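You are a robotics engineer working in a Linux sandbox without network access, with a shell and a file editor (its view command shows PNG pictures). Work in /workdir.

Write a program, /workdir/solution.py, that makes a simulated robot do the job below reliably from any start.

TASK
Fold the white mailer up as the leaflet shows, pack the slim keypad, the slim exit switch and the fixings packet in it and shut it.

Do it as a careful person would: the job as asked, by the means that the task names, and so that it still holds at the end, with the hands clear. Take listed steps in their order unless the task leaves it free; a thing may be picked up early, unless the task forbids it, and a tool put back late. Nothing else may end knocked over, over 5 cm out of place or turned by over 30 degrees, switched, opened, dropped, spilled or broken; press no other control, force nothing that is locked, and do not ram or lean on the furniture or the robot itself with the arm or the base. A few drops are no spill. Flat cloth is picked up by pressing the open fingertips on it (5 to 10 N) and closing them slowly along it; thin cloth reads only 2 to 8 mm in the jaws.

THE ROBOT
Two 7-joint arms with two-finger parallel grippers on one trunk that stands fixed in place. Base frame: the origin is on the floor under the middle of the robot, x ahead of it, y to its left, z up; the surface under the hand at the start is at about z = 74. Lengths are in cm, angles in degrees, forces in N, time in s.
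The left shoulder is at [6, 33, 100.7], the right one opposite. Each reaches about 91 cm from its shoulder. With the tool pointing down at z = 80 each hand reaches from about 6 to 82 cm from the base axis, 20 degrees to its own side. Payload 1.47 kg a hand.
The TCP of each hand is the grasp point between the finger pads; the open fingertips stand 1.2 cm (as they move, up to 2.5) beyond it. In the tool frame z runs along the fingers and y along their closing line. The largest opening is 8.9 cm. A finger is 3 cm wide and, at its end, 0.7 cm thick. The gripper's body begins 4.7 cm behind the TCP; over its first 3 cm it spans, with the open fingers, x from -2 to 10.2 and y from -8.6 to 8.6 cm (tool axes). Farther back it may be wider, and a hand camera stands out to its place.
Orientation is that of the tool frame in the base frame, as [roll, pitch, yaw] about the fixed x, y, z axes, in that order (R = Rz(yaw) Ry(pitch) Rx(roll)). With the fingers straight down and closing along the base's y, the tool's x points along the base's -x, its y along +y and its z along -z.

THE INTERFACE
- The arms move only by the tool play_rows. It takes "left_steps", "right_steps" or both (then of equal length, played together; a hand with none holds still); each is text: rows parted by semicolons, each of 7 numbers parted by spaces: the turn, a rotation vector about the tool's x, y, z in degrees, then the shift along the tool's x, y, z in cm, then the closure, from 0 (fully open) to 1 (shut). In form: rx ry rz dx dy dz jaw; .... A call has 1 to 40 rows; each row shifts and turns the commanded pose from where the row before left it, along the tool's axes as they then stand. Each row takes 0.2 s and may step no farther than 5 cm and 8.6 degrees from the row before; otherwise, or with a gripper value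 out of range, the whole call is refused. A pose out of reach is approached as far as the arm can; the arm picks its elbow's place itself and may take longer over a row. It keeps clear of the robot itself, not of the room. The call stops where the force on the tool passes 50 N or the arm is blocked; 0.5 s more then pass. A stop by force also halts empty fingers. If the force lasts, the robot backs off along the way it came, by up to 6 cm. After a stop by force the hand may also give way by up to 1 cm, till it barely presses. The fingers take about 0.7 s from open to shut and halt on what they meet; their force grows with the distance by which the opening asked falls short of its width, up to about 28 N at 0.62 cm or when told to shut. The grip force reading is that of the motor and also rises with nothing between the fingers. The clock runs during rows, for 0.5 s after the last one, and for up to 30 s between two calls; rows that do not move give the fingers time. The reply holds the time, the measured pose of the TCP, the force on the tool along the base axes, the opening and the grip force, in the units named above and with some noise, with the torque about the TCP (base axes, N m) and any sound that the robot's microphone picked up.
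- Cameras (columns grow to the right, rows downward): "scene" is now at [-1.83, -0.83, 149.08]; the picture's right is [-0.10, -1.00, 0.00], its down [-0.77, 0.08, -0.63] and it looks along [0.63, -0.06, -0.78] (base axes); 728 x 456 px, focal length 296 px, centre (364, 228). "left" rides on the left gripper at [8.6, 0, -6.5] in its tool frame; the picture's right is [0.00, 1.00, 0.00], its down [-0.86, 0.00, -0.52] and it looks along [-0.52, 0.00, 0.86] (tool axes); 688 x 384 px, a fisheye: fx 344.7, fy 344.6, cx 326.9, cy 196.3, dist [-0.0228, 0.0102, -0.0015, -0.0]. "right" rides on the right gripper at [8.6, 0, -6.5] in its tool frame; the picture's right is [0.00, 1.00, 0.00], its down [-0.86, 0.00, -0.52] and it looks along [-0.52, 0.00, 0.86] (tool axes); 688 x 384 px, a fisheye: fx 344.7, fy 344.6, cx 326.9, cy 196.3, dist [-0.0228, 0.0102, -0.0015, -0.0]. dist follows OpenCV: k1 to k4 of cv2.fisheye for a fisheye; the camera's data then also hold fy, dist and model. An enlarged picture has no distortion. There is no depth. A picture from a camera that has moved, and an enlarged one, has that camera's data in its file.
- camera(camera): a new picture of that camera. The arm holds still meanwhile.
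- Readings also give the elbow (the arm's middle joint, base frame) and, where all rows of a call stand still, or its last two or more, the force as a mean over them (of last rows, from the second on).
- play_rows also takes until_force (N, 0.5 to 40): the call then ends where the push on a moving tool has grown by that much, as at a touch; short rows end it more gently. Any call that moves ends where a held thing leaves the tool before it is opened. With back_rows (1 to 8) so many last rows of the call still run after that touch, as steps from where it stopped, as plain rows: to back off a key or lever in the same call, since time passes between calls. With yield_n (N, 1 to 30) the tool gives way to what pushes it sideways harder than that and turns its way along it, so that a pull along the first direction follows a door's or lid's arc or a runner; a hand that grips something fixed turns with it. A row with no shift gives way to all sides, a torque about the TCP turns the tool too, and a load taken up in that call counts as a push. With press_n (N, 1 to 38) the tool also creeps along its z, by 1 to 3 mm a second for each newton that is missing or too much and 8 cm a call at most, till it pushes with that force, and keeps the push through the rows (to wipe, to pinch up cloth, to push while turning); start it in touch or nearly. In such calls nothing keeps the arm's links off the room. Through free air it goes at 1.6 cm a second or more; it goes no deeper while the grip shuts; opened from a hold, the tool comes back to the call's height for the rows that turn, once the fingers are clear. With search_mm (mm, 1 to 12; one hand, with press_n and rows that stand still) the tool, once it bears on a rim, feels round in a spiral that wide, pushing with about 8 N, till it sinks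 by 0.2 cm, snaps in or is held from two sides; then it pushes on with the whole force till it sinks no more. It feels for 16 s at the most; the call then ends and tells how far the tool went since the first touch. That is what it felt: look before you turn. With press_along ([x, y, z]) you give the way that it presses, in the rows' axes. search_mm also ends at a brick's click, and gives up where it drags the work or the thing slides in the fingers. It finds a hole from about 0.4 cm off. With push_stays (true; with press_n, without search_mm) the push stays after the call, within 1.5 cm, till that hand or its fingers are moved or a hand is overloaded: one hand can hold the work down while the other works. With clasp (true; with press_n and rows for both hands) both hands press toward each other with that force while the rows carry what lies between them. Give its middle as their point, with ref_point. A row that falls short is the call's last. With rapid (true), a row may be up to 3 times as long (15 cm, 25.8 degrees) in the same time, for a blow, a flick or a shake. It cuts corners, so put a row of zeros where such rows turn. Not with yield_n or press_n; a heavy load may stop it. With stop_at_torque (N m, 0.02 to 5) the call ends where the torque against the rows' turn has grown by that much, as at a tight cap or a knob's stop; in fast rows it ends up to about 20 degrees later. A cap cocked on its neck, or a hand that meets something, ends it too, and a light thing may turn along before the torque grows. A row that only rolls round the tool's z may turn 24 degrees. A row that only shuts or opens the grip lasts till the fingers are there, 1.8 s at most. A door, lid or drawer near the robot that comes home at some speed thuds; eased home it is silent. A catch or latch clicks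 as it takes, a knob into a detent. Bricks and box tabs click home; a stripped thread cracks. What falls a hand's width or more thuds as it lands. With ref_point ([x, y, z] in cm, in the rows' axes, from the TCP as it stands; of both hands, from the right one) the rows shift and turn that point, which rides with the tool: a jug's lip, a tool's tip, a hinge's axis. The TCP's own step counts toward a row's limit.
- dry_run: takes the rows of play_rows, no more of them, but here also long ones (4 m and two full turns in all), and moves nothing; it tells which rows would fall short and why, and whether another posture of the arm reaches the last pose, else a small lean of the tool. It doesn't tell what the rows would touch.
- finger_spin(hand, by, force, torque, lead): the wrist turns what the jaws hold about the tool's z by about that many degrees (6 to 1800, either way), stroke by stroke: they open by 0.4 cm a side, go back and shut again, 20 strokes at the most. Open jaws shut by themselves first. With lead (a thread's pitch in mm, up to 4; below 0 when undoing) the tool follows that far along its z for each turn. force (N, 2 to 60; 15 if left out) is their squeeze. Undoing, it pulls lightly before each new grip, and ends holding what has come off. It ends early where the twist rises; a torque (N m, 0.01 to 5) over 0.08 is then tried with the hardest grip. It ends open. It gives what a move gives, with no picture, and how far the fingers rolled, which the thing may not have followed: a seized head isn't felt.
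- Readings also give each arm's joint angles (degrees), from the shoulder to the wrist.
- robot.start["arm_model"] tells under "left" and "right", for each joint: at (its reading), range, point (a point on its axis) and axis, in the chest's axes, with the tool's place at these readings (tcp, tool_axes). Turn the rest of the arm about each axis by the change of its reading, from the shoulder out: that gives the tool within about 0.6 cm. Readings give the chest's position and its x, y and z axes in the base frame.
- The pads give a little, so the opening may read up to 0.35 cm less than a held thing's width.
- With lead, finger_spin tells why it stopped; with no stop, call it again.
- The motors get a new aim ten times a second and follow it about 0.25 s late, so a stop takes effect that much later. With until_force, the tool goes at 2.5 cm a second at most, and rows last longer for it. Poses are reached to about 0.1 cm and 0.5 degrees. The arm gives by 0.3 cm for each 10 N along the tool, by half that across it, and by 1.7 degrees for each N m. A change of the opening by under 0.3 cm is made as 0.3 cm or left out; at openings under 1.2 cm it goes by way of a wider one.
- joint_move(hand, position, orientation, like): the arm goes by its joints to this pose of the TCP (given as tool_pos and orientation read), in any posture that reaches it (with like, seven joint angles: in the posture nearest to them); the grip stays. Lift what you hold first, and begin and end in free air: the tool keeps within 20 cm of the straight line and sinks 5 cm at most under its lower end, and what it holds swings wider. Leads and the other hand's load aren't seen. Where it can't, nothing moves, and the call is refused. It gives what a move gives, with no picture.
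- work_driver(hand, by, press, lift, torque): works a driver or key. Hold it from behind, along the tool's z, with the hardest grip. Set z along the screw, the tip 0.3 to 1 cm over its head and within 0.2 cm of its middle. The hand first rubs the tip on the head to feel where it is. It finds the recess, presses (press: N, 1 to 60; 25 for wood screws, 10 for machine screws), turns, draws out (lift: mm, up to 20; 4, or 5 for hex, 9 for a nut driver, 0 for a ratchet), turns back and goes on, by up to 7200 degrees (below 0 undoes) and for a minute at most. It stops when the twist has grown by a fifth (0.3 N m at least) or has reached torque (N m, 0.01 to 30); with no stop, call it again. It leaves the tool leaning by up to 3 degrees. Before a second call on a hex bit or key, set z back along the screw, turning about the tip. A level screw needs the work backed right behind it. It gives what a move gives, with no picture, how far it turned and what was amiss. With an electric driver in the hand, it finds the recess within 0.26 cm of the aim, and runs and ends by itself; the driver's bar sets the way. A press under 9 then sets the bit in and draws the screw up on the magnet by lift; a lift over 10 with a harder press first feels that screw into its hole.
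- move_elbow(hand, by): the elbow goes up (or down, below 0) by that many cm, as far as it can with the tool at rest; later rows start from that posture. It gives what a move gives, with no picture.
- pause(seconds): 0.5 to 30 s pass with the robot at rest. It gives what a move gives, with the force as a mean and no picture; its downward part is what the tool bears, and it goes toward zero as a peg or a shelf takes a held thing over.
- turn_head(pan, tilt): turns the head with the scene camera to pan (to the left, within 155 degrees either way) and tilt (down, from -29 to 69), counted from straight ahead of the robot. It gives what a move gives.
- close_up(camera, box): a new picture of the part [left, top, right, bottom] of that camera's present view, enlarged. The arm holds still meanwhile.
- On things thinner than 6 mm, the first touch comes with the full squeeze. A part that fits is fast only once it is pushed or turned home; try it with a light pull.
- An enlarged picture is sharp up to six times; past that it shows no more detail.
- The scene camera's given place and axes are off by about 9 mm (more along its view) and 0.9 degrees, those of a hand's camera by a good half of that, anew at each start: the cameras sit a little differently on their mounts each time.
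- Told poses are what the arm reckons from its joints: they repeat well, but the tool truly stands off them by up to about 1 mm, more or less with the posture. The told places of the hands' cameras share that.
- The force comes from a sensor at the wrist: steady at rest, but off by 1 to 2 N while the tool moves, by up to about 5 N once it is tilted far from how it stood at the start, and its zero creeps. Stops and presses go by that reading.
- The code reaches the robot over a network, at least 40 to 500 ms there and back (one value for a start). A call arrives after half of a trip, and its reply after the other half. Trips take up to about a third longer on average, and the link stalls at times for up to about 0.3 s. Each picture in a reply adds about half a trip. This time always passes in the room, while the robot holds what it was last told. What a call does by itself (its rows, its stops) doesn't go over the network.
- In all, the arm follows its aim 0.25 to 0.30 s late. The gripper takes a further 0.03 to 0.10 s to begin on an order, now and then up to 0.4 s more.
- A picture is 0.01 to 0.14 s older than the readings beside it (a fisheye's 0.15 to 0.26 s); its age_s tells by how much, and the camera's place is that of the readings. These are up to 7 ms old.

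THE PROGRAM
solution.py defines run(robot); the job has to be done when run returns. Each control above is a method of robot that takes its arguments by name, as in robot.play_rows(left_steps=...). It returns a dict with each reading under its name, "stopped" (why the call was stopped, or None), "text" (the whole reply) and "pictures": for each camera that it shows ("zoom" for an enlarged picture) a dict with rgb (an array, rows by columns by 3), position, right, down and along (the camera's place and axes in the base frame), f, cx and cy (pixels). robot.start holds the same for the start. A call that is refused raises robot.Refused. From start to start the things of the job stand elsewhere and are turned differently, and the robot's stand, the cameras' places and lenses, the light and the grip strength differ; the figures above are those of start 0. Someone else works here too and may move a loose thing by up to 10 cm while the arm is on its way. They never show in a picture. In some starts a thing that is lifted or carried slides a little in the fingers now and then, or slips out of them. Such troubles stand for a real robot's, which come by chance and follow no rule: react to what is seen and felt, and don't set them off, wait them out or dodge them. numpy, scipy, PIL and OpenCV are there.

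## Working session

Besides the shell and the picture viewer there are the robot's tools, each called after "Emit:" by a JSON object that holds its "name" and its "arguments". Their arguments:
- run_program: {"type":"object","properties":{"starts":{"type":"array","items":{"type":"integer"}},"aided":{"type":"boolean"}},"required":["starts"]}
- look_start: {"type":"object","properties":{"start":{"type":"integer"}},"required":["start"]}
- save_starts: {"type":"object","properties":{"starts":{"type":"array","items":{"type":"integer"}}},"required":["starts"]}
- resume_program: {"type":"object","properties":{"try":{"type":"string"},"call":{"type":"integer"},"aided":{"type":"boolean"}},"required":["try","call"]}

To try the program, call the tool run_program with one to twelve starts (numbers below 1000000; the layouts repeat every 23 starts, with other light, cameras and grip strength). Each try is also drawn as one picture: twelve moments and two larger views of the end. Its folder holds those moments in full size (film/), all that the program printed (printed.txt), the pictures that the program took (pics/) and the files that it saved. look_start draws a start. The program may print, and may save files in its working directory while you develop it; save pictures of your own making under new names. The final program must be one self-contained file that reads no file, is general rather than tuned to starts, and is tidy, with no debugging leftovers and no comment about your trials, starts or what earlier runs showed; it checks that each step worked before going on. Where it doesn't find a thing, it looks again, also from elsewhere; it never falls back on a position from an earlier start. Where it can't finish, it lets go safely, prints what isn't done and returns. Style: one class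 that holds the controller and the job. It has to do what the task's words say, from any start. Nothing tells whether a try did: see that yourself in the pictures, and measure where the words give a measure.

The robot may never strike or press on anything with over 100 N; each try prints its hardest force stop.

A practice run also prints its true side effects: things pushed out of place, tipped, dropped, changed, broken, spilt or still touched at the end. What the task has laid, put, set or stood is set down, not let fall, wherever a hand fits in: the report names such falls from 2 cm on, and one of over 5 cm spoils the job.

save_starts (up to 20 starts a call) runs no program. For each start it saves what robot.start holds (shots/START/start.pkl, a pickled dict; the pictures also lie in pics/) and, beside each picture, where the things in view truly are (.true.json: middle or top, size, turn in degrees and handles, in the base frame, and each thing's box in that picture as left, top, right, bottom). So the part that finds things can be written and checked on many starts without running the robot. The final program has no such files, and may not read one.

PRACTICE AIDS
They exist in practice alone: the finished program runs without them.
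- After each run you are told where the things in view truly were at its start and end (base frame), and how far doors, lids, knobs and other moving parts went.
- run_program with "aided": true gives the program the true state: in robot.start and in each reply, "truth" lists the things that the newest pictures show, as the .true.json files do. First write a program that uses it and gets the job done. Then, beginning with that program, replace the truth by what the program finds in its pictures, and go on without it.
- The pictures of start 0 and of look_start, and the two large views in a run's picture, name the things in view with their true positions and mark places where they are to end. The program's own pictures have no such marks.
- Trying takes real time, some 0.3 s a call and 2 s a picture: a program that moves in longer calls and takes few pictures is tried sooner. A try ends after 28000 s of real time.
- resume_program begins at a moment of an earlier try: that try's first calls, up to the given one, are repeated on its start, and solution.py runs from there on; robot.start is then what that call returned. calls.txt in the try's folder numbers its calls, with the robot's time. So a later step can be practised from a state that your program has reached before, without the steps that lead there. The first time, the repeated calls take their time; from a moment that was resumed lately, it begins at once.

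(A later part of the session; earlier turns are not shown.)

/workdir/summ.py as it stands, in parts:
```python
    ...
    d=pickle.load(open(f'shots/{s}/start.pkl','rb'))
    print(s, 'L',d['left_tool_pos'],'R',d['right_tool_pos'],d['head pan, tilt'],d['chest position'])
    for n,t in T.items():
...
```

View /workdir/runs/003_start0/pics/003_zoom.png

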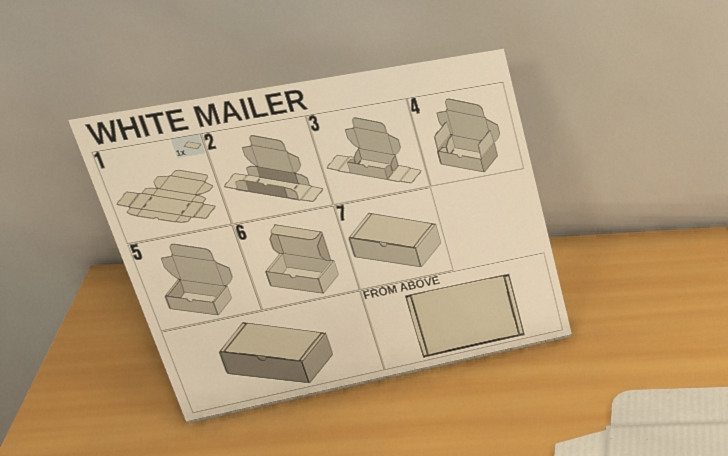

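View /workdir/runs/003_start0/pics/004_zoom.png

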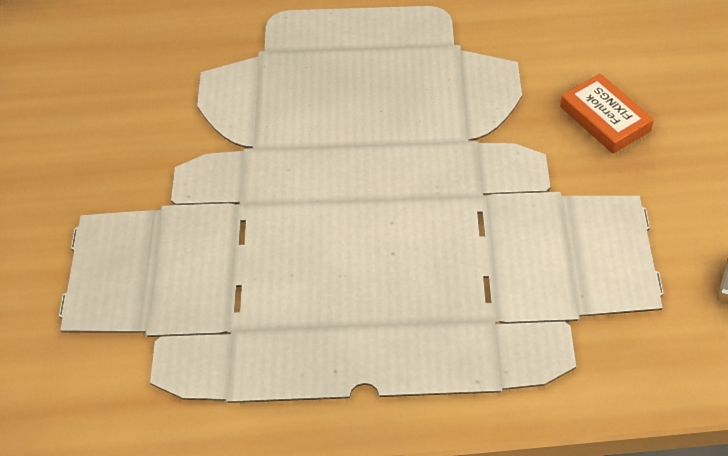

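View /workdir/runs/003_start0/film.png

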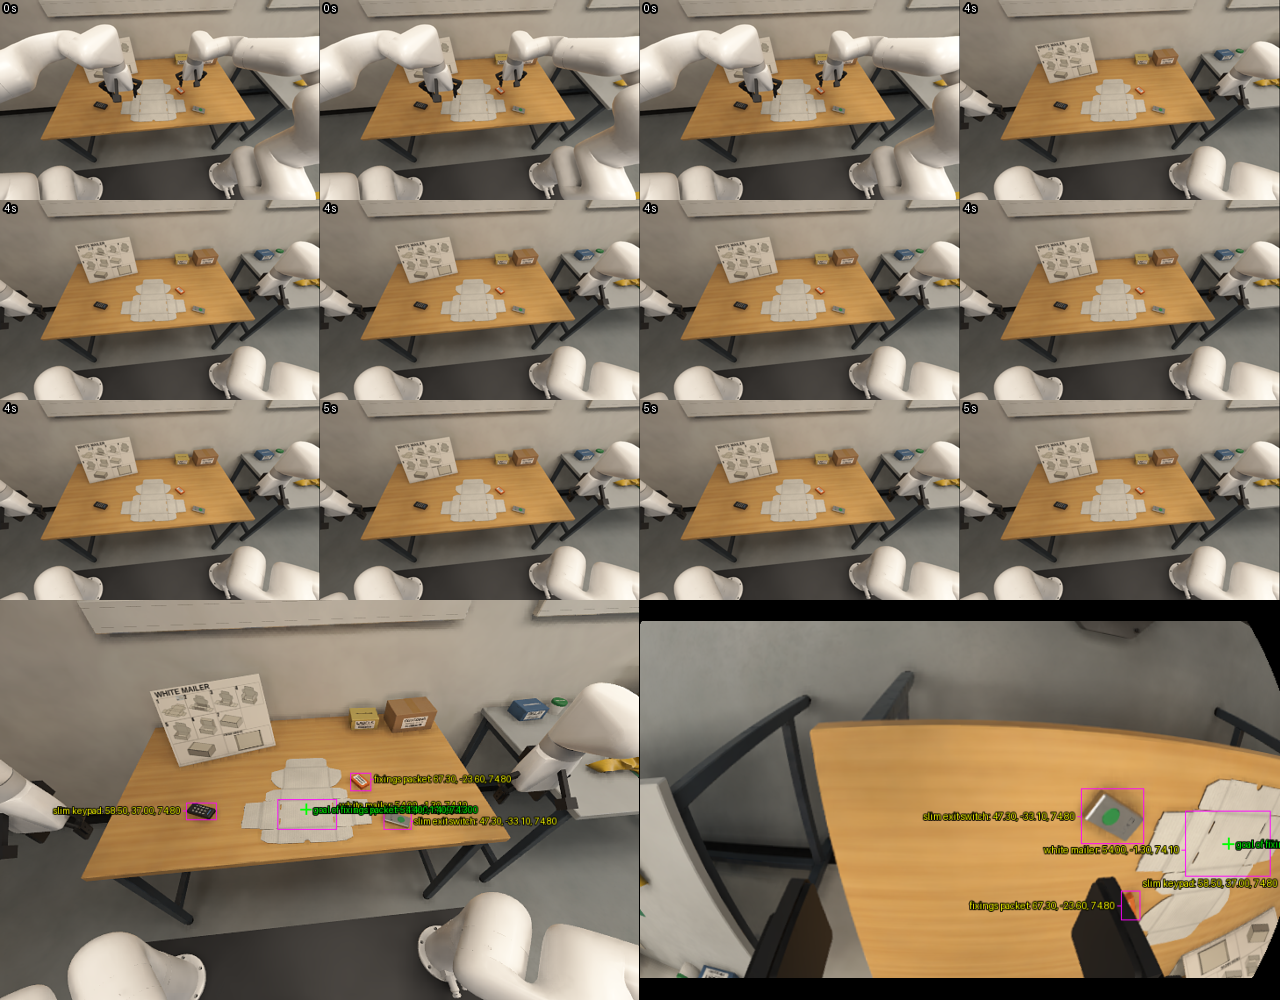

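```bash
cd /workdir && cat > lib.py <<'EOF'
import numpy as np, os, sys, json
from scipy.spatial.transform import Rotation as Rot
D=np.diag([-1.,1,-1])
def Rx(a): return Rot.from_euler('x',a,degrees=True).as_matrix()
def Ry(a): return Rot.from_euler('y',a,degrees=True).as_matrix()
def Rz(a): return Rot.from_euler('z',a,degrees=True).as_matrix()
def V(*a): return np.array(a,float)
class Dev:
    def __init__(s,robot):
        s.robot=robot; s.r=robot.start; s.jaw={}; s.truth={}
        for h in ('left','right'):
            s.jaw[h]=float(np.clip(1-s.r[h+'_width']/8.88,0,1))
            if s.jaw[h]>0.95: s.jaw[h]=1
        s.take(s.r)
    def take(s,r):
        if 'left_tool_pos' in r: s.r=r
        for t in r.get('truth') or []: s.truth[t['name'].replace('white mailer ','')]=t
        return r
    def pose(s,h):
        return np.array(s.r[h+'_tool_pos'],float), Rot.from_euler('xyz',s.r[h+'_orientation'],degrees=True).as_matrix()
    def interp(s,h,wps,step,astep):
        pass
    def go(s,left=None,right=None,step=3.0,astep=7.0,quiet=False,**kw):
        """each: list of waypoints (p,R,jaw); None entries keep"""
        W={h:(w if isinstance(w,list) else [w]) for h,w in (('left',left),('right',right)) if w is not None}
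        n=max(len(w) for w in W.values())
        cur={h:(*s.pose(h),s.jaw[h]) for h in W}; rows={h:[] for h in W}
        for i in range(n):
            tg={};m=1
            for h,w in W.items():
                t=w[i] if i<len(w) else (None,None,None)
                t=tuple(t)+(None,)*(3-len(t))
                tg[h]=tuple(c if x is None else x for x,c in zip(t,cur[h]))
                m=max(m,np.linalg.norm(tg[h][0]-cur[h][0])/step,np.degrees(Rot.from_matrix(cur[h][1].T@tg[h][1]).magnitude())/astep)
            m=int(np.ceil(m-1e-6))
            for h in W:
                p0,R0,j0=cur[h];p1,R1,j1=tg[h]
                rv=Rot.from_matrix(R0.T@R1).as_rotvec()/m;R=R0
                for k in range(m):
                    d=R.T@(p1-p0)/m
                    rows[h].append(' '.join('%.4f'%v for v in [*np.degrees(rv),*d,j1]))
                    R=R@Rot.from_rotvec(rv).as_matrix()
                cur[h]=tg[h]; s.jaw[h]=j1
        N=len(next(iter(rows.values())))
        for a in range(0,N,40):
            r=s.take(s.robot.play_rows(**{h+'_steps':';'.join(rows[h][a:a+40]) for h in W},**kw))
            if r['stopped']: break
        if not quiet: s.show(list(W))
        return r
    def show(s,hs=('left','right')):
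        r=s.r
        print('t=%.1f'%r['time_s'],'STOP '+str(r['stopped']) if r['stopped'] else '',*['\n   %s p=%s o=%s F=%s w=%s g=%s q=%s'%(h,r[h+'_tool_pos'],r[h+'_orientation'],r[h+'_contact_force'],r[h+'_width'],r[h+'_grasp_force'],r[h+'_joint angles']) for h in hs])
        known=('time_s','left_','right_','chest','head','left joints','right joints','truth')
        for l in r['text'].split('\n'):
            if not l.startswith(known): print('   TEXT',l[:300])
    def cam(s,c,box=None):
        r=s.robot.camera(camera=c) if box is None else s.robot.close_up(camera=c,box=box)
        s.take(r); return r['pictures'][c if box is None else 'zoom']
EOF
cat > solution.py <<'EOF'
import sys; sys.path.insert(0,'/workdir')
from lib import *
def run(robot):
    d=Dev(robot)
    d.go(left=(V(35,45,100),D),right=(V(35,-45,100),D))
    d.cam('scene',[150,90,270,150]); d.cam('scene',[220,80,340,150]);d.cam('scene',[170,130,290,200])
    # top views of blank with right cam looking straight down
    for p in [V(52,-14,100),V(52,10,100),V(72,-14,100),V(72,10,100)]:
        R=Ry(31)@D
        d.go(right=(p-R@V(8.6,0,-6.5),R))
        d.cam('right'); print(json.dumps(list(d.truth.values())))
        d.cam('right',[150,20,510,300])
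    d.go(right=(V(35,-45,100),D))
    d.go(left=(V(66,32,108),Ry(-10)@D))
    d.cam('left');d.cam('left',[150,50,500,300])
    print(json.dumps(list(d.truth.values())))
EOF
```

```text
(no output)
```

Emit:
{"name": "run_program", "arguments": {"starts": [0], "aided": true}}

```text
start 0: the program ran to its end; ended at 23 s after 20 calls; force stops 0; side effects: none; picture: runs/004_start0/film.png
truly, at the start (base frame, cm): white mailer middle [54.0, -1.3, 74.1], turned -93.0 degrees; slim keypad middle [58.5, 37.0, 74.8], turned 156.0 degrees; white mailer inside top [54.4, -1.4, 74.3], turned -93.0 degrees; slim exit switch middle [47.3, -33.1, 74.8], turned -26.0 degrees; fixings packet middle [67.3, -23.6, 74.8], turned -59.0 degrees; white mailer right inner wall middle [52.8, -21.4, 74.1], turned to 0.0 degrees (shut 90.0, open 0.0); white mailer right wall top middle [53.0, -18.1, 74.1], turned to 0.0 degrees (shut 90.0, open 0.0); white mailer right outer wall middle [53.2, -14.7, 74.1], turned to 0.0 degrees (shut 90.0, open 0.0); white mailer right front ear middle [44.2, -13.5, 74.1], turned to -0.0 degrees (shut 90.0, open 0.0); white mailer right back ear middle [62.3, -14.6, 74.1], turned to 0.0 degrees (shut 90.0, open 0.0); white mailer front wall middle [44.8, -0.8, 74.1], turned to 0.0 degrees (shut 90.0, open 0.0); white mailer right lid wing middle [71.6, -13.9, 74.1], turned to 0.0 degrees (shut 90.0, open 0.0); white mailer left front ear middle [45.7, 11.9, 74.1], turned to -0.0 degrees (shut 90.0, open 0.0); white mailer back wall middle [63.2, -1.9, 74.1], turned to -0.0 degrees (shut 90.0, open 0.0); white mailer left outer wall middle [54.8, 12.0, 74.1], turned to 0.0 degrees (shut 90.0, open 0.0); white mailer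 left wall top middle [55.0, 15.4, 74.1], turned to 0.0 degrees (shut 90.0, open 0.0)
truly, at the end (base frame, cm): white mailer middle [54.0, -1.3, 74.1], turned -93.0 degrees; slim keypad middle [58.5, 37.0, 74.8], turned 156.0 degrees; white mailer inside top [54.4, -1.4, 74.3], turned -93.0 degrees; slim exit switch middle [47.3, -33.1, 74.8], turned -26.0 degrees; fixings packet middle [67.3, -23.6, 74.8], turned -59.0 degrees; white mailer left inner wall middle [55.2, 18.7, 74.1], turned to 0.0 degrees (shut 90.0, open 0.0); white mailer right inner wall middle [52.8, -21.4, 74.1], turned to 0.0 degrees (shut 90.0, open 0.0); white mailer left wall top middle [55.0, 15.4, 74.1], turned to 0.0 degrees (shut 90.0, open 0.0); white mailer left back ear middle [63.8, 10.8, 74.1], turned to 0.0 degrees (shut 90.0, open 0.0); leaflet middle [98.2, 32.8, 87.3], turned -76.0 degrees; white mailer left outer wall middle [54.8, 12.0, 74.1], turned to 0.0 degrees (shut 90.0, open 0.0); white mailer right wall top middle [53.0, -18.1, 74.1], turned to 0.0 degrees (shut 90.0, open 0.0); white mailer left lid wing middle [73.0, 9.0, 74.1], turned to 0.0 degrees (shut 90.0, open 0.0); white mailer right front ear middle [44.2, -13.5, 74.1], turned to -0.0 degrees (shut 90.0, open 0.0); white mailer right outer wall middle [53.2, -14.7, 74.1], turned to 0.0 degrees (shut 90.0, open 0.0); white mailer left front ear middle [45.7, 11.9, 74.1], turned to -0.0 degrees (shut 90.0, open 0.0)
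truly, parts that move: white mailer right inner wall turns from 90 (shut) to 0 (open) degrees: 0 at the start, 0 to 0 on the way, 0 at the end; white mailer right wall top turns from 90 (shut) to 0 (open) degrees: 0 at the start, 0 to 0 on the way, 0 at the end; white mailer right outer wall turns from 90 (shut) to 0 (open) degrees: 0 at the start, 0 to 0 on the way, 0 at the end; white mailer right front ear turns from 90 (shut) to 0 (open) degrees: -0 at the start, -0 to -0 on the way, -0 at the end; white mailer right back ear turns from 90 (shut) to 0 (open) degrees: 0 at the start, 0 to 0 on the way, 0 at the end; white mailer front wall turns from 90 (shut) to 0 (open) degrees: 0 at the start, 0 to 0 on the way, 0 at the end; white mailer right lid wing turns from 90 (shut) to 0 (open) degrees: 0 at the start, 0 to 0 on the way, 0 at the end; white mailer left front ear turns from 90 (shut) to 0 (open) degrees: -0 at the start, -0 to -0 on the way, -0 at the end
: [44.2, -13.5, 74.1], "handles": [[44.4, -15.8, 74.1]], "moves": "turns", "axis": [-1.0, 0.06, 0.0], "pivot": [44.1, -10.8, 74.1], "now": -0.0, "shut_open": [90.0, 0.0]}, {"name": "white mailer right back ear", "centre": [62.3, -14.6, 74.1], "handles": [[61.7, -16.8, 74.1]], "moves": "turns", "axis": [-1.0, 0.06, 0.0], "pivot": [62.6, -11.9, 74.1], "now": 0.0, "shut_open": [90.0, 0.0]}, {"name": "white mailer front wall", "centre": [44.8, -0.8, 74.1], "moves": "turns", "axis": [0.06, 1.0, 0.0], "pivot": [47.8, -1.0, 74.1], "now": 0.0, "shut_open": [90.0, 0.0]}, {"name": "white mailer right lid wing", "centre": [71.6, -13.9, 74.1], "handles": [[72.8, -16.1, 74.1]], "moves": "turns", "axis": [-1.0, 0.06, 0.0], "pivot": [71.5, -11.6, 74.1], "now": 0.0, "shut_open": [90.0, 0.0]}, {"name": "white mailer left front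 ear", "centre": [45.7, 11.9, 74.1], "handles": [[46.2, 14.1, 74.1]], "moves": "turns", "axis": [1.0, -0.06, 0.0], "pivot": [45.3, 9.2, 74.1], "now": -0.0, "shut_open": [90.0, 0.0]}, {"name": "white mailer back wall", "centre": [63.2, -1.9, 74.1], "moves": "turns", "axis": [-0.06, -1.0, 0.0], "pivot": [60.1, -1.7, 74.1], "now": -0.0, "shut_open": [90.0, 0.0]}, {"name": "white mailer left outer wall", "centre": [54.8, 12.0, 74.1], "moves": "turns", "axis": [1.0, -0.06, 0.0], "pivot": [54.6, 9.0, 74.1], "now": 0.0, "shut_open": [90.0, 0.0]}, {"name": "white mailer left wall top", "centre": [55.0, 15.4, 74.1], "moves": "turns", "axis": [1.0, -0.06, 0.0], "pivot": [54.9, 15.1, 74.1], "now": 0.0, "shut_open": [90.0, 0.0]}, {"name": "white mailer left inner wall", "centre": [55.2, 18.7, 74.1], "handles": [[55.3, 21.0, 74.1]], "moves": "turns", "axis": [1.0, -0.06, 0.0], "pivot": [55.0, 15.7, 74.1], "now": 0.0, "shut_open": [90.0, 0.0]}, {"name": "white mailer lid", "centre": [72.2, -2.4, 74.1], "moves": "turns", "axis": [-0.06, -1.0, 0.0], "pivot": [66.2, -2.1, 74.1], "now": -0.0, "shut_open": [90.0, 0.0]}, {"name": "white mailer left back ear", "centre": [63.8, 10.8, 74.1], "handles": [[63.5, 13.1, 74.1]], "moves": "turns", "axis": [1.0, -0.06, 0.0], "pivot": [63.8, 8.1, 74.1], "now": 0.0, "shut_open": [90.0, 0.0]}, {"name": "leaflet", "centre": [98.2, 32.8, 87.3], "size": [42.0, 19.3, 26.5], "yaw": -76.0, "tilt": 0, "foot_top_z": [74.0, 100.5]}, {"name": "white mailer left lid wing", "centre": [73.0, 9.0, 74.1], "handles": [[74.4, 11.1, 74.1]], "moves": "turns", "axis": [1.0, -0.06, 0.0], "pivot": [72.6, 6.8, 74.1], "now": 0.0, "shut_open": [90.0, 0.0]}]
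```

```bash
cd /workdir && ls runs/004_start0/pics | grep png; grep -v '^\[' runs/004_start0/printed.txt; cat > sheet.py <<'EOF'
import sys,glob
from PIL import Image, ImageDraw
def sheet(files,out,cols=2,scale=1.0):
    ims=[Image.open(f).convert('RGB') for f in files]
    ims=[im.resize((int(im.width*scale),int(im.height*scale)),Image.LANCZOS) for im in ims]
    w=max(i.width for i in ims);h=max(i.height for i in ims)
    rows=(len(ims)+cols-1)//cols
    W=Image.new('RGB',(w*cols,h*rows))
    for i,im in enumerate(ims):
        ImageDraw.Draw(im).text((4,4),'/'.join(files[i].split('/')[-3::2]),fill=(255,255,0))
        W.paste(im,((i%cols)*w,(i//cols)*h))
    W.save(out)
if __name__=='__main__':
    run=sys.argv[1]
    d=sorted(glob.glob(f'/workdir/runs/{run}*'))[-1] if run!='last' else sorted(glob.glob('/workdir/runs/*'),key=lambda p:int(p.split('/')[-1].split('_')[0]))[-1]
    fs=[f for f in sorted(glob.glob(d+'/pics/*.png')) if not f.split('/')[-1].startswith('000')]
    sl=sys.argv[2] if len(sys.argv)>2 else ':'
    fs=eval(f'fs[{sl}]')
    print([f.split('/')[-1] for f in fs])
    sheet(fs,'/workdir/pics/s.png',int(sys.argv[3]) if len(sys.argv)>3 else 2,float(sys.argv[4]) if len(sys.argv)>4 else 1.0)
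EOF
python3 sheet.py 004 0:3; cp pics/s.png pics/s1.png; python3 sheet.py 004 3:
```

```text
000_left.png
000_right.png
000_scene.png
002_zoom.png
003_zoom.png
004_zoom.png
007_right.png
008_zoom.png
010_right.png
011_zoom.png
013_right.png
014_zoom.png
017_right.png
018_zoom.png
022_left.png
023_zoom.png
t=3.1  
   left p=[35.0, 45.05, 99.93] o=[-179.9, 0.0, -180.0] F=[0.1, 0.1, -0.6] w=8.88 g=0.0 q=[42.8, -53.7, -47.1, 138.1, -36.2, 85.7, -166.6] 
   right p=[34.92, -45.0, 100.02] o=[179.9, 0.1, -179.8] F=[0.2, 0.2, -0.2] w=8.88 g=0.0 q=[42.6, -53.7, -46.9, 138.1, -36.1, 85.8, -166.8]
t=8.0  
   right p=[56.25, -14.05, 89.8] o=[-179.5, -31.2, 179.4] F=[1.5, -0.6, 0.3] w=8.88 g=0.0 q=[168.3, -56.2, -125.8, 62.4, -25.2, 105.7, -143.4]
t=10.6  
   right p=[56.08, -6.57, 89.94] o=[179.8, -30.9, -179.9] F=[1.5, -0.8, 0.9] w=8.88 g=0.1 q=[175.3, -76.4, -91.9, 47.3, -54.8, 119.0, -129.1]
   TEXT right hand out of reach, approached as far as the arm can: row 3 (row 3: joint 1 at its end (1 is at the shoulder); short by 0.5 cm and 0.0 degrees)
t=12.5  
   right p=[56.24, -6.75, 89.98] o=[179.8, -30.9, 179.9] F=[1.2, -0.6, 0.4] w=8.88 g=0.1 q=[175.6, -76.3, -92.2, 46.5, -54.8, 119.2, -129.4]
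   TEXT right hand out of reach, approached as far as the arm can: row 1 (row 1: joint 1 at its end (1 is at the shoulder); short by 2.5 cm and 0.0 degrees)
t=14.4  
   right p=[56.25, -6.75, 89.98] o=[179.8, -30.9, 179.9] F=[1.2, -0.5, 0.3] w=8.88 g=0.0 q=[175.6, -76.3, -92.2, 46.5, -54.8, 119.2, -129.4]
   TEXT right hand out of reach, approached as far as the arm can: row 1 (row 1: joint 1 at its end (1 is at the shoulder); short by 2.8 cm and 0.0 degrees)
t=19.1  
   right p=[34.83, -44.85, 99.85] o=[179.9, 0.4, 179.8] F=[0.5, -0.2, -0.3] w=8.88 g=0.1 q=[78.0, -91.3, -47.0, 133.9, -58.3, 120.0, -139.7]
t=22.3  
   left p=[66.01, 32.01, 107.98] o=[-179.9, 9.7, -179.8] F=[0.4, -0.1, -0.1] w=8.88 g=0.2 q=[130.8, -34.9, -105.5, 78.0, -37.0, 82.1, -158.2]
['002_zoom.png', '003_zoom.png', '004_zoom.png']
['007_right.png', '008_zoom.png', '010_right.png', '011_zoom.png', '013_right.png', '014_zoom.png', '017_right.png', '018_zoom.png', '022_left.png', '023_zoom.png']
```

View /workdir/pics/s1.png

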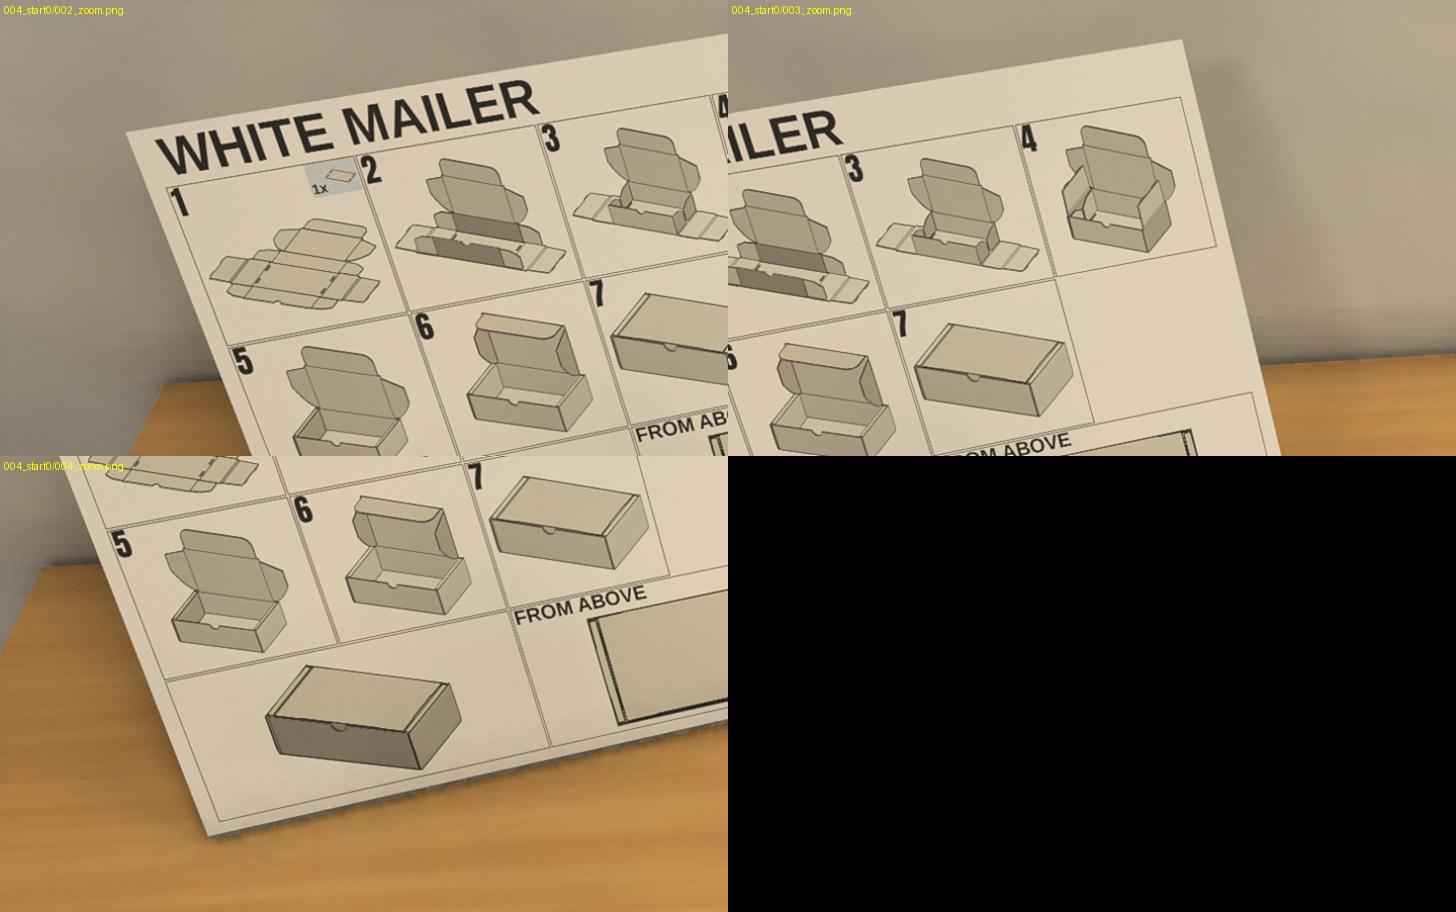

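View /workdir/pics/s.png

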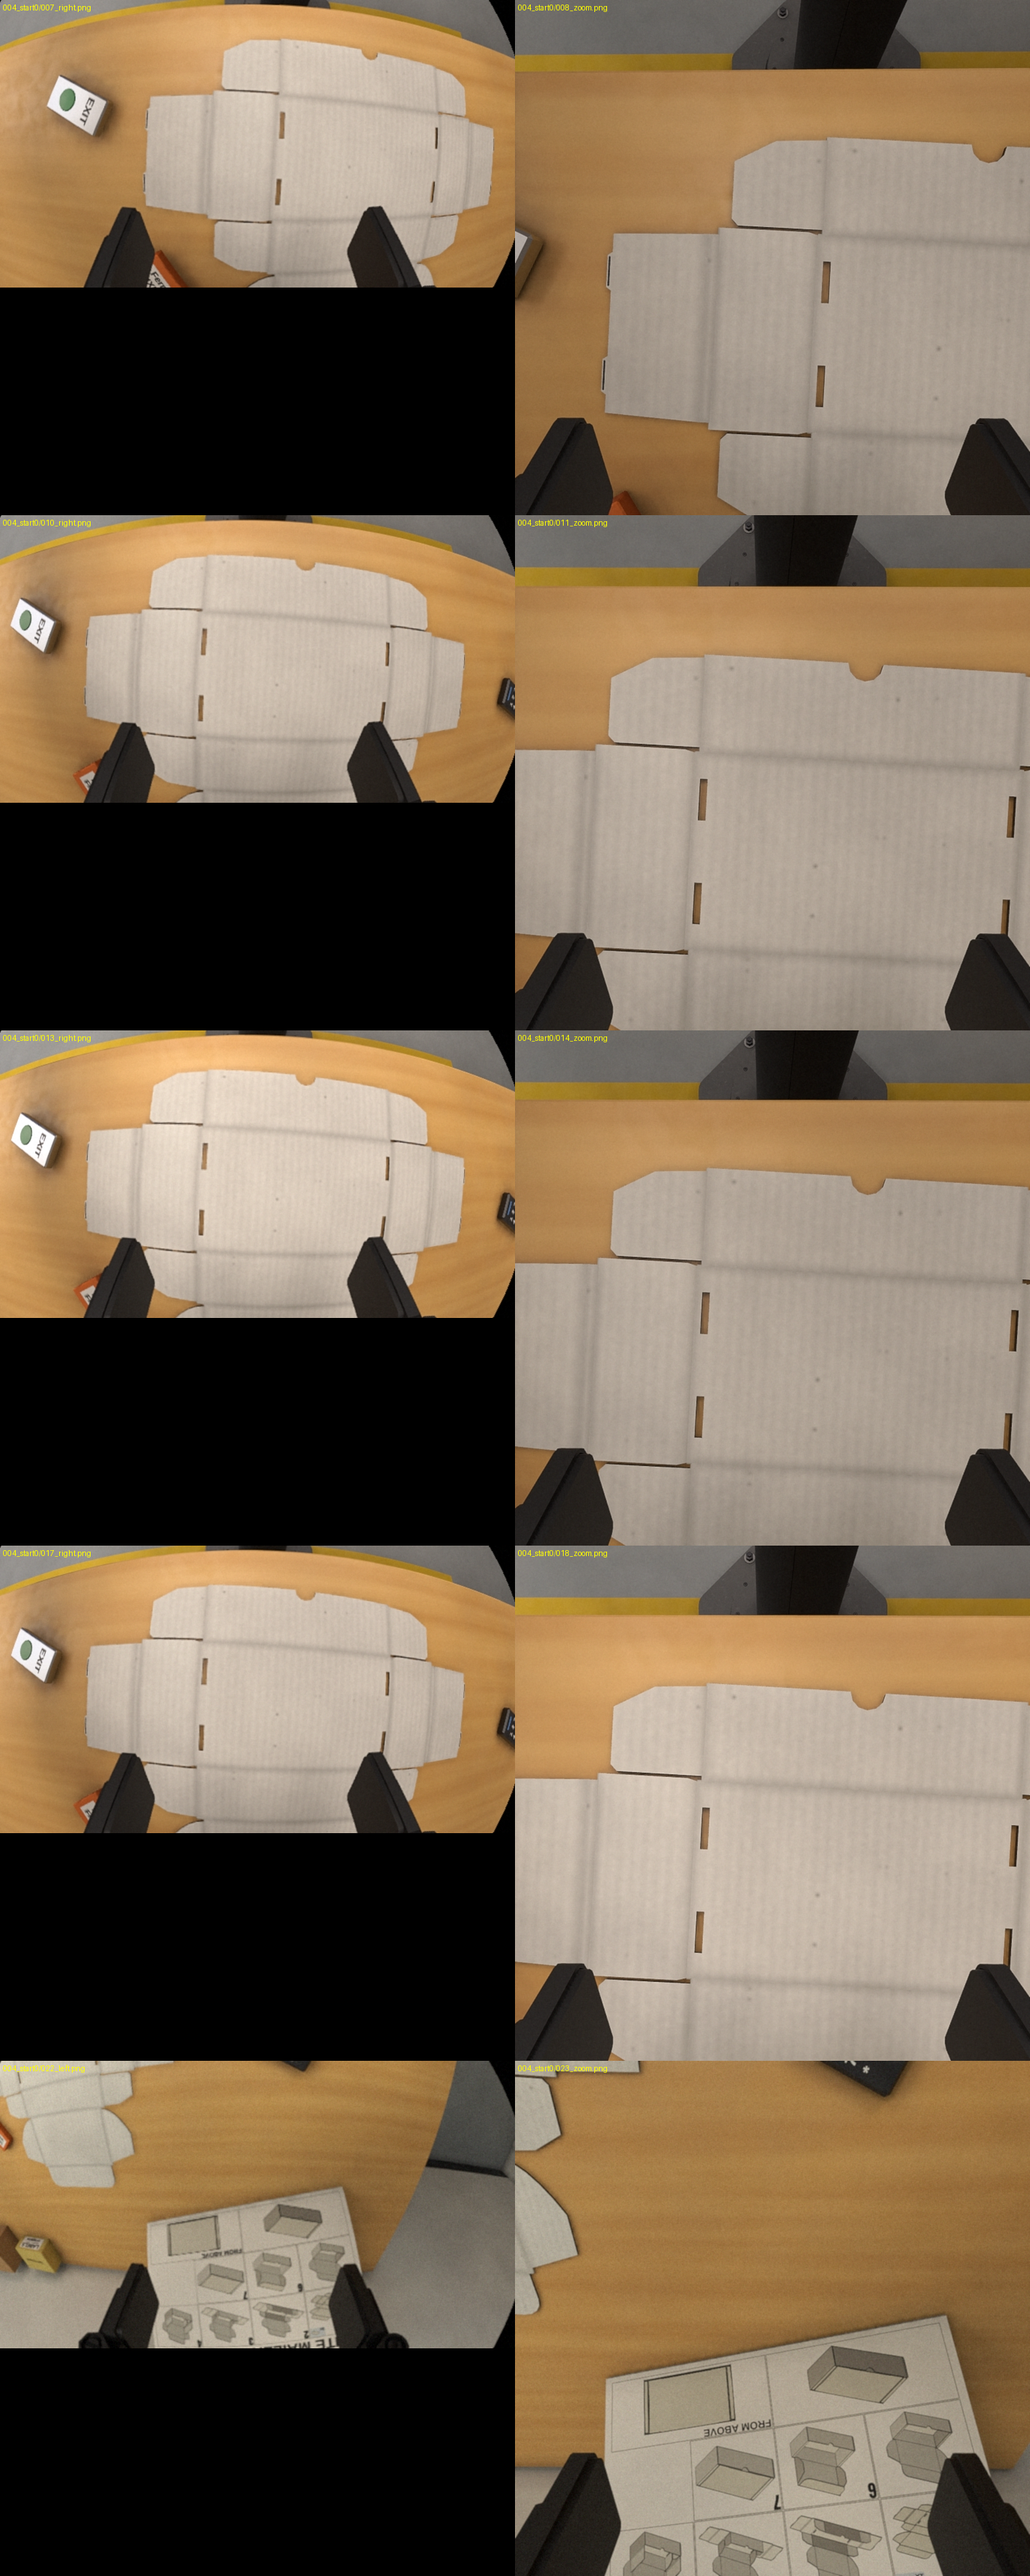

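```bash
cd /workdir && cat > vis.py <<'EOF'
import numpy as np, json, cv2
from PIL import Image
def load(path):
    p=json.load(open(path.replace('.png','.json')))
    p={k:(np.array(v) if isinstance(v,list) else v) for k,v in p.items()}
    p['rgb']=np.array(Image.open(path).convert('RGB')); return p
def project(pic,P):
    d=np.asarray(P,float)-pic['position']
    x,y,z=d@pic['right'],d@pic['down'],d@pic['along']
    if pic.get('model')=='fisheye':
        r=np.hypot(x,y)+1e-9; t=np.arctan2(r,z); k=pic['dist']
        td=t*(1+k[0]*t**2+k[1]*t**4+k[2]*t**6+k[3]*t**8)
        return np.stack([pic['cx']+pic['f']*td*x/r,pic['cy']+pic['fy']*td*y/r],-1)
    z=np.maximum(z,1e-3)
    return np.stack([pic['cx']+pic['f']*x/z,pic['cy']+pic.get('fy',pic['f'])*y/z],-1)
def rectify(pic,c,yaw,z,xr,yr,res):
    u=np.arange(xr[0],xr[1],res);v=np.arange(yr[1],yr[0],-res)
    U,Vv=np.meshgrid(u,v);a=np.radians(yaw)
    P=np.stack([c[0]+U*np.cos(a)-Vv*np.sin(a),c[1]+U*np.sin(a)+Vv*np.cos(a),np.full(U.shape,z)],-1)
    q=project(pic,P).astype(np.float32)
    return cv2.remap(pic['rgb'],q[...,0],q[...,1],cv2.INTER_CUBIC)
def grid(im,xr,yr,res,st=2):
    im=im.copy()
    for x in range(int(np.ceil(xr[0]/st))*st,int(xr[1])+1,st):
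        c=int(round((x-xr[0])/res)); o=im.copy(); cv2.line(o,(c,0),(c,im.shape[0]),(0,0,255),1); im=cv2.addWeighted(o,.3,im,.7,0); cv2.putText(im,str(x),(c+2,12),0,0.4,(255,255,0),1)
    for y in range(int(np.ceil(yr[0]/st))*st,int(yr[1])+1,st):
        c=int(round((yr[1]-y)/res)); o=im.copy(); cv2.line(o,(0,c),(im.shape[1],c),(0,0,255),1); im=cv2.addWeighted(o,.3,im,.7,0); cv2.putText(im,str(y),(2,c-2),0,0.4,(255,255,0),1)
    return im
EOF
python3 - <<'EOF'
import json,numpy as np
# hinge positions in mailer frame from all starts
import collections
acc=collections.defaultdict(list)
for s in range(23):
    T={}
    for c in ['scene','left','right']:
        for t in json.load(open(f'/workdir/shots/{s}/pics/000_{c}.true.json'))['things']: T[t['name']]=t
    m=T['white mailer'];a=np.radians(m['yaw'])
    R=np.array([[np.cos(a),np.sin(a)],[-np.sin(a),np.cos(a)]])
    for n,t in T.items():
        if 'pivot' in t:
            f=lambda p:R@(np.array(p[:2])-m['centre'][:2])
            acc[n].append([*f(t['centre']),*f(t['pivot']),*(f(t['handles'][0]) if 'handles' in t else (0,0))])
for n,v in acc.items(): print(n,len(v),np.round(np.mean(v,0),2))
EOF
python3 - <<'EOF'
import sys; sys.path.insert(0,'/workdir')
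from vis import *
p=load('/workdir/runs/003_start0/pics/004_zoom.png')
xr=(-26,26);yr=(-14,32)
im=rectify(p,(54,-1.3),-93.4,74.15,xr,yr,0.04)
Image.fromarray(grid(im,xr,yr,0.04)).save('/workdir/pics/s.png')
EOF
```

```text
white mailer right inner wall 17 [2.011e+01 1.000e-02 1.712e+01 2.000e-02 2.234e+01 2.000e-02]
white mailer right wall top 17 [1.681e+01 1.000e-02 1.644e+01 0.000e+00 0.000e+00 0.000e+00]
white mailer right outer wall 19 [1.340e+01 1.000e-02 1.033e+01 1.000e-02 0.000e+00 0.000e+00]
white mailer right front ear 19 [12.75 -9.05 10.01 -9.27 14.95 -8.68]
white mailer right back ear 17 [12.73  9.1   9.99  9.29 14.94  8.7 ]
white mailer front wall 19 [-0.   -9.18  0.01 -6.16  0.    0.  ]
white mailer right lid wing 14 [11.47 18.37  9.2  18.09 13.6  19.67]
white mailer left front ear 20 [-12.73  -9.07  -9.99  -9.28 -14.93  -8.68]
white mailer back wall 16 [-0.    9.21 -0.01  6.14  0.    0.  ]
white mailer left outer wall 20 [-1.339e+01 -1.000e-02 -1.032e+01 -0.000e+00  0.000e+00  0.000e+00]
white mailer left wall top 20 [-16.79  -0.   -16.41  -0.02   0.     0.  ]
white mailer lid 9 [-2.000e-02  1.826e+01  1.000e-02  1.226e+01  0.000e+00  0.000e+00]
white mailer tuck flap 8 [-3.000e-02  2.695e+01 -2.000e-02  2.423e+01 -6.000e-02  2.883e+01]
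white mailer left lid wing 8 [-11.49  18.34  -9.23  18.07 -13.64  19.64]
white mailer left inner wall 18 [-2.010e+01 -1.000e-02 -1.711e+01 -2.000e-02 -2.232e+01 -1.000e-02]
white mailer left back ear 12 [-12.73   9.05  -9.99   9.26 -14.93   8.66]
```

View /workdir/pics/s.png

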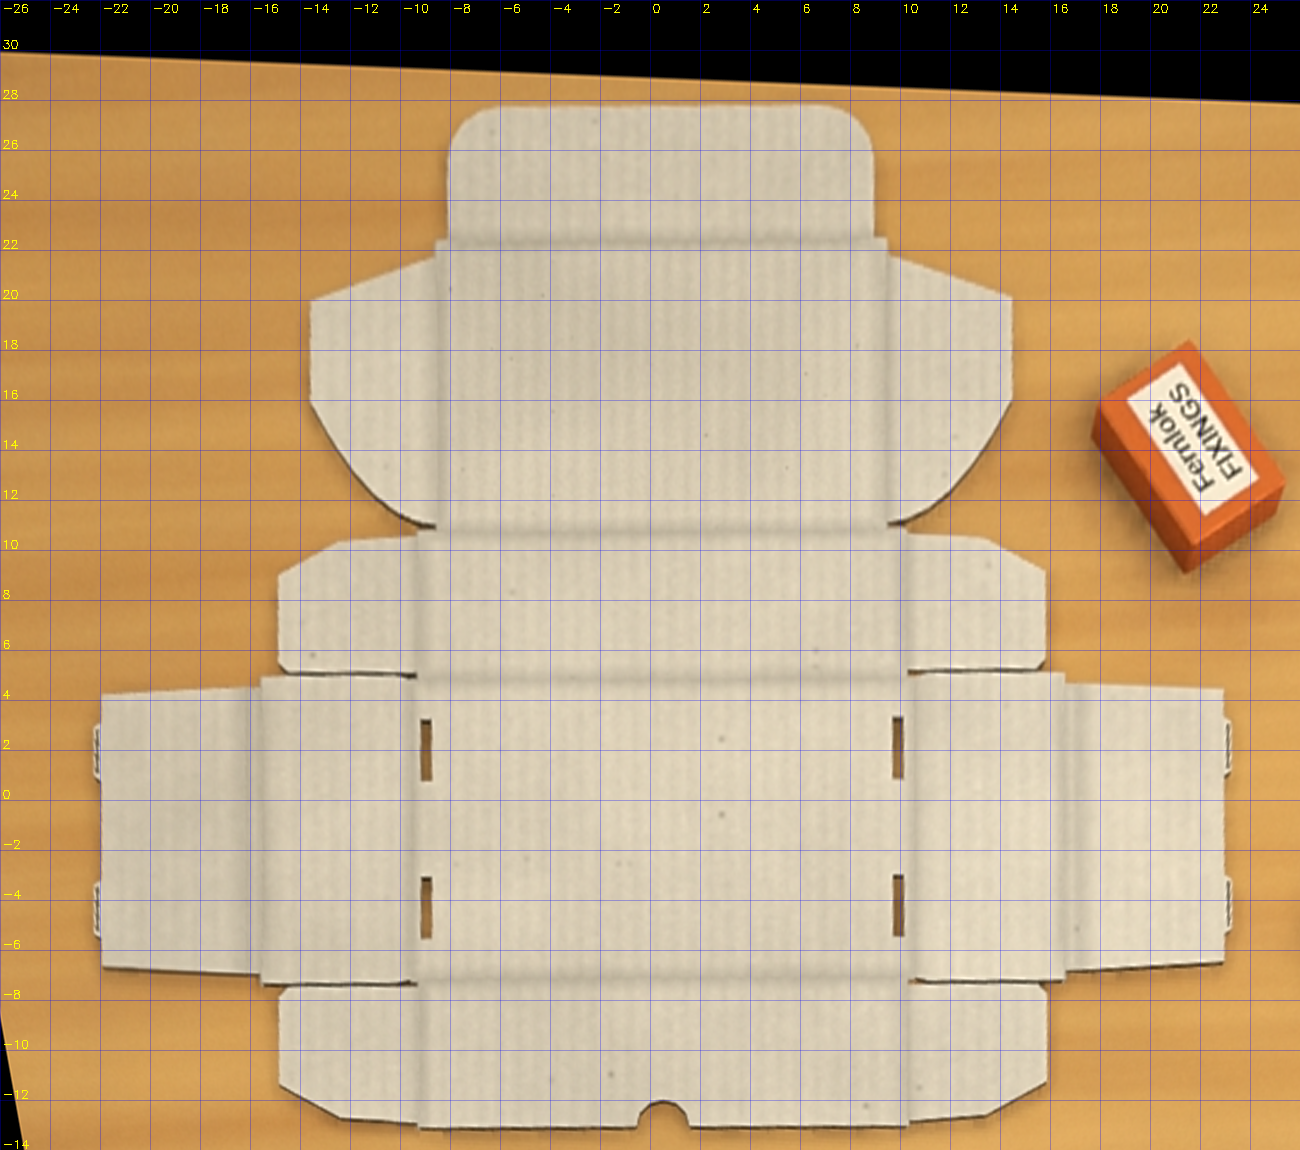

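```bash
cd /workdir && cat > kin.py <<'EOF'
import numpy as np, pickle
from scipy.spatial.transform import Rotation as Rot
def rod(a,t):
    K=np.array([[0,-a[2],a[1]],[a[2],0,-a[0]],[-a[1],a[0],0]])
    return np.eye(3)+np.sin(t)*K+(1-np.cos(t))*K@K
class Arm:
    def __init__(s,m,chest=(0,0,100.7)):
        s.at=np.array(m['at']);s.rng=np.array(m['range']);s.pt=np.array(m['point'])+chest
        s.ax=np.array(m['axis']);s.ax/=np.linalg.norm(s.ax,axis=1)[:,None]
        s.tcp=np.array(m['tcp'])+chest;s.R0=Rot.from_matrix(np.array(m['tool_axes']).T).as_matrix()
    def fk(s,q):
        R=np.eye(3);t=np.zeros(3);pts=[];axs=[]
        for i in range(7):
            pts.append(R@s.pt[i]+t);axs.append(R@s.ax[i])
            Q=rod(s.ax[i],np.radians(q[i]-s.at[i]))
            t=R@(s.pt[i]-Q@s.pt[i])+t;R=R@Q
        return R@s.tcp+t,R@s.R0,np.array(pts),np.array(axs)
    def ik(s,p,R,q,it=60,center=0.0):
        q=np.array(q,float);mid=s.rng.mean(1);half=(s.rng[:,1]-s.rng[:,0])/2
        for k in range(it):
            t,Rt,pts,axs=s.fk(q)
            e=np.r_[p-t,20*Rot.from_matrix(R@Rt.T).as_rotvec()]
            J=np.vstack([np.cross(axs,t-pts).T,20*axs.T])
            Jp=J.T@np.linalg.inv(J@J.T+0.5*np.eye(6))
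            dq=np.degrees(Jp@e)
            if center and k<it-10:
                g=-center*((q-mid)/half)**5*10
                dq+=g-Jp@(J@g)
            m=np.abs(dq).max()
            if m>15:dq*=15/m
            q=np.clip(q+dq,s.rng[:,0]+1,s.rng[:,1]-1)
            if not center and np.linalg.norm(e)<0.01:break
        t,Rt,_,_=s.fk(q)
        return q,np.linalg.norm(np.r_[p-t,20*Rot.from_matrix(R@Rt.T).as_rotvec()])
def arms():
    d=pickle.load(open('/workdir/shots/0/start.pkl','rb'))
    return {h:Arm(d['arm_model'][h]) for h in ('left','right')}
if __name__=='__main__':
    A=arms();np.set_printoptions(precision=2,suppress=True)
    for h in A:
        t,R,p,a=A[h].fk(np.zeros(7));print(h,t,'\n',R,'\n',np.c_[p,a])
    print(A['right'].fk([168.3, -56.2, -125.8, 62.4, -25.2, 105.7, -143.4])[::2])
EOF
python3 kin.py
cat > solution.py <<'EOF'
import sys; sys.path.insert(0,'/workdir')
from lib import *
def run(robot):
    d=Dev(robot)
    d.go(left=(V(45,8,95),D,1),right=(V(45,-30,100),D))
    # right camera looks along +y at the left gripper
    R=Rx(59)@Rz(90)@D
    print(R, R@V(-.52,0,.86))
    d.go(right=(V(45,-20,98)-R@V(8.6,0,-6.5),R))
    d.cam('right',[190,40,470,300])
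    d.go(left=[(None,Rz(90)@D,1)])
    d.cam('right',[190,40,470,300])
    d.go(left=[(None,None,0.5)]*3)
    d.cam('right',[190,40,470,300])
    d.go(left=[(None,None,0)]*3)
    d.cam('right',[190,40,470,300])
    d.go(left=[(None,D,0)])
    d.cam('right',[190,40,470,300])
    for j in (0.1,0.2,0.3,0.4,0.5,0.6,0.7,0.8,0.9,0.95,1):
        d.go(left=[(None,None,j)]*2,quiet=True); print(j,d.r['left_width'],d.r['left_tool_pos'])
    d.cam('left')
EOF
```

```text
left [ -4.08  33.01 188.92] 
 [[-1. -0. -0.]
 [ 0. -1.  0.]
 [-0.  0.  1.]] 
 [[  6.    33.   100.7    0.     0.    -1.  ]
 [  6.    33.   100.7    0.     1.     0.  ]
 [  6.    33.   130.    -0.     0.    -1.  ]
 [ 11.25  33.   130.     0.     1.    -0.  ]
 [  3.51  33.01 164.25  -0.    -0.    -1.  ]
 [  3.51  33.01 164.25   0.     1.    -0.  ]
 [ -4.08  33.   173.94   0.    -0.    -1.  ]]
right [ -4.09 -33.   188.93] 
 [[-1.  0.  0.]
 [-0. -1. -0.]
 [ 0. -0.  1.]] 
 [[  6.   -33.   100.7    0.     0.     1.  ]
 [  6.   -33.   100.7   -0.     1.     0.  ]
 [  6.   -32.99 129.99  -0.     0.     1.  ]
 [ 11.26 -33.   130.    -0.     1.    -0.  ]
 [  3.5  -32.99 164.25  -0.     0.     1.  ]
 [  3.5  -32.99 164.25  -0.     1.    -0.  ]
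 [ -4.09 -33.   173.95   0.     0.     1.  ]]
(array([ 56.26, -14.03,  89.79]), array([[  6.  , -33.  , 100.7 ],
       [  6.  , -33.  , 100.7 ],
       [ 29.83, -37.94, 117.  ],
       [ 32.38, -34.12, 114.45],
       [ 63.81, -18.46, 114.09],
       [ 63.81, -18.46, 114.09],
       [ 64.02, -14.  , 102.6 ]]))
```

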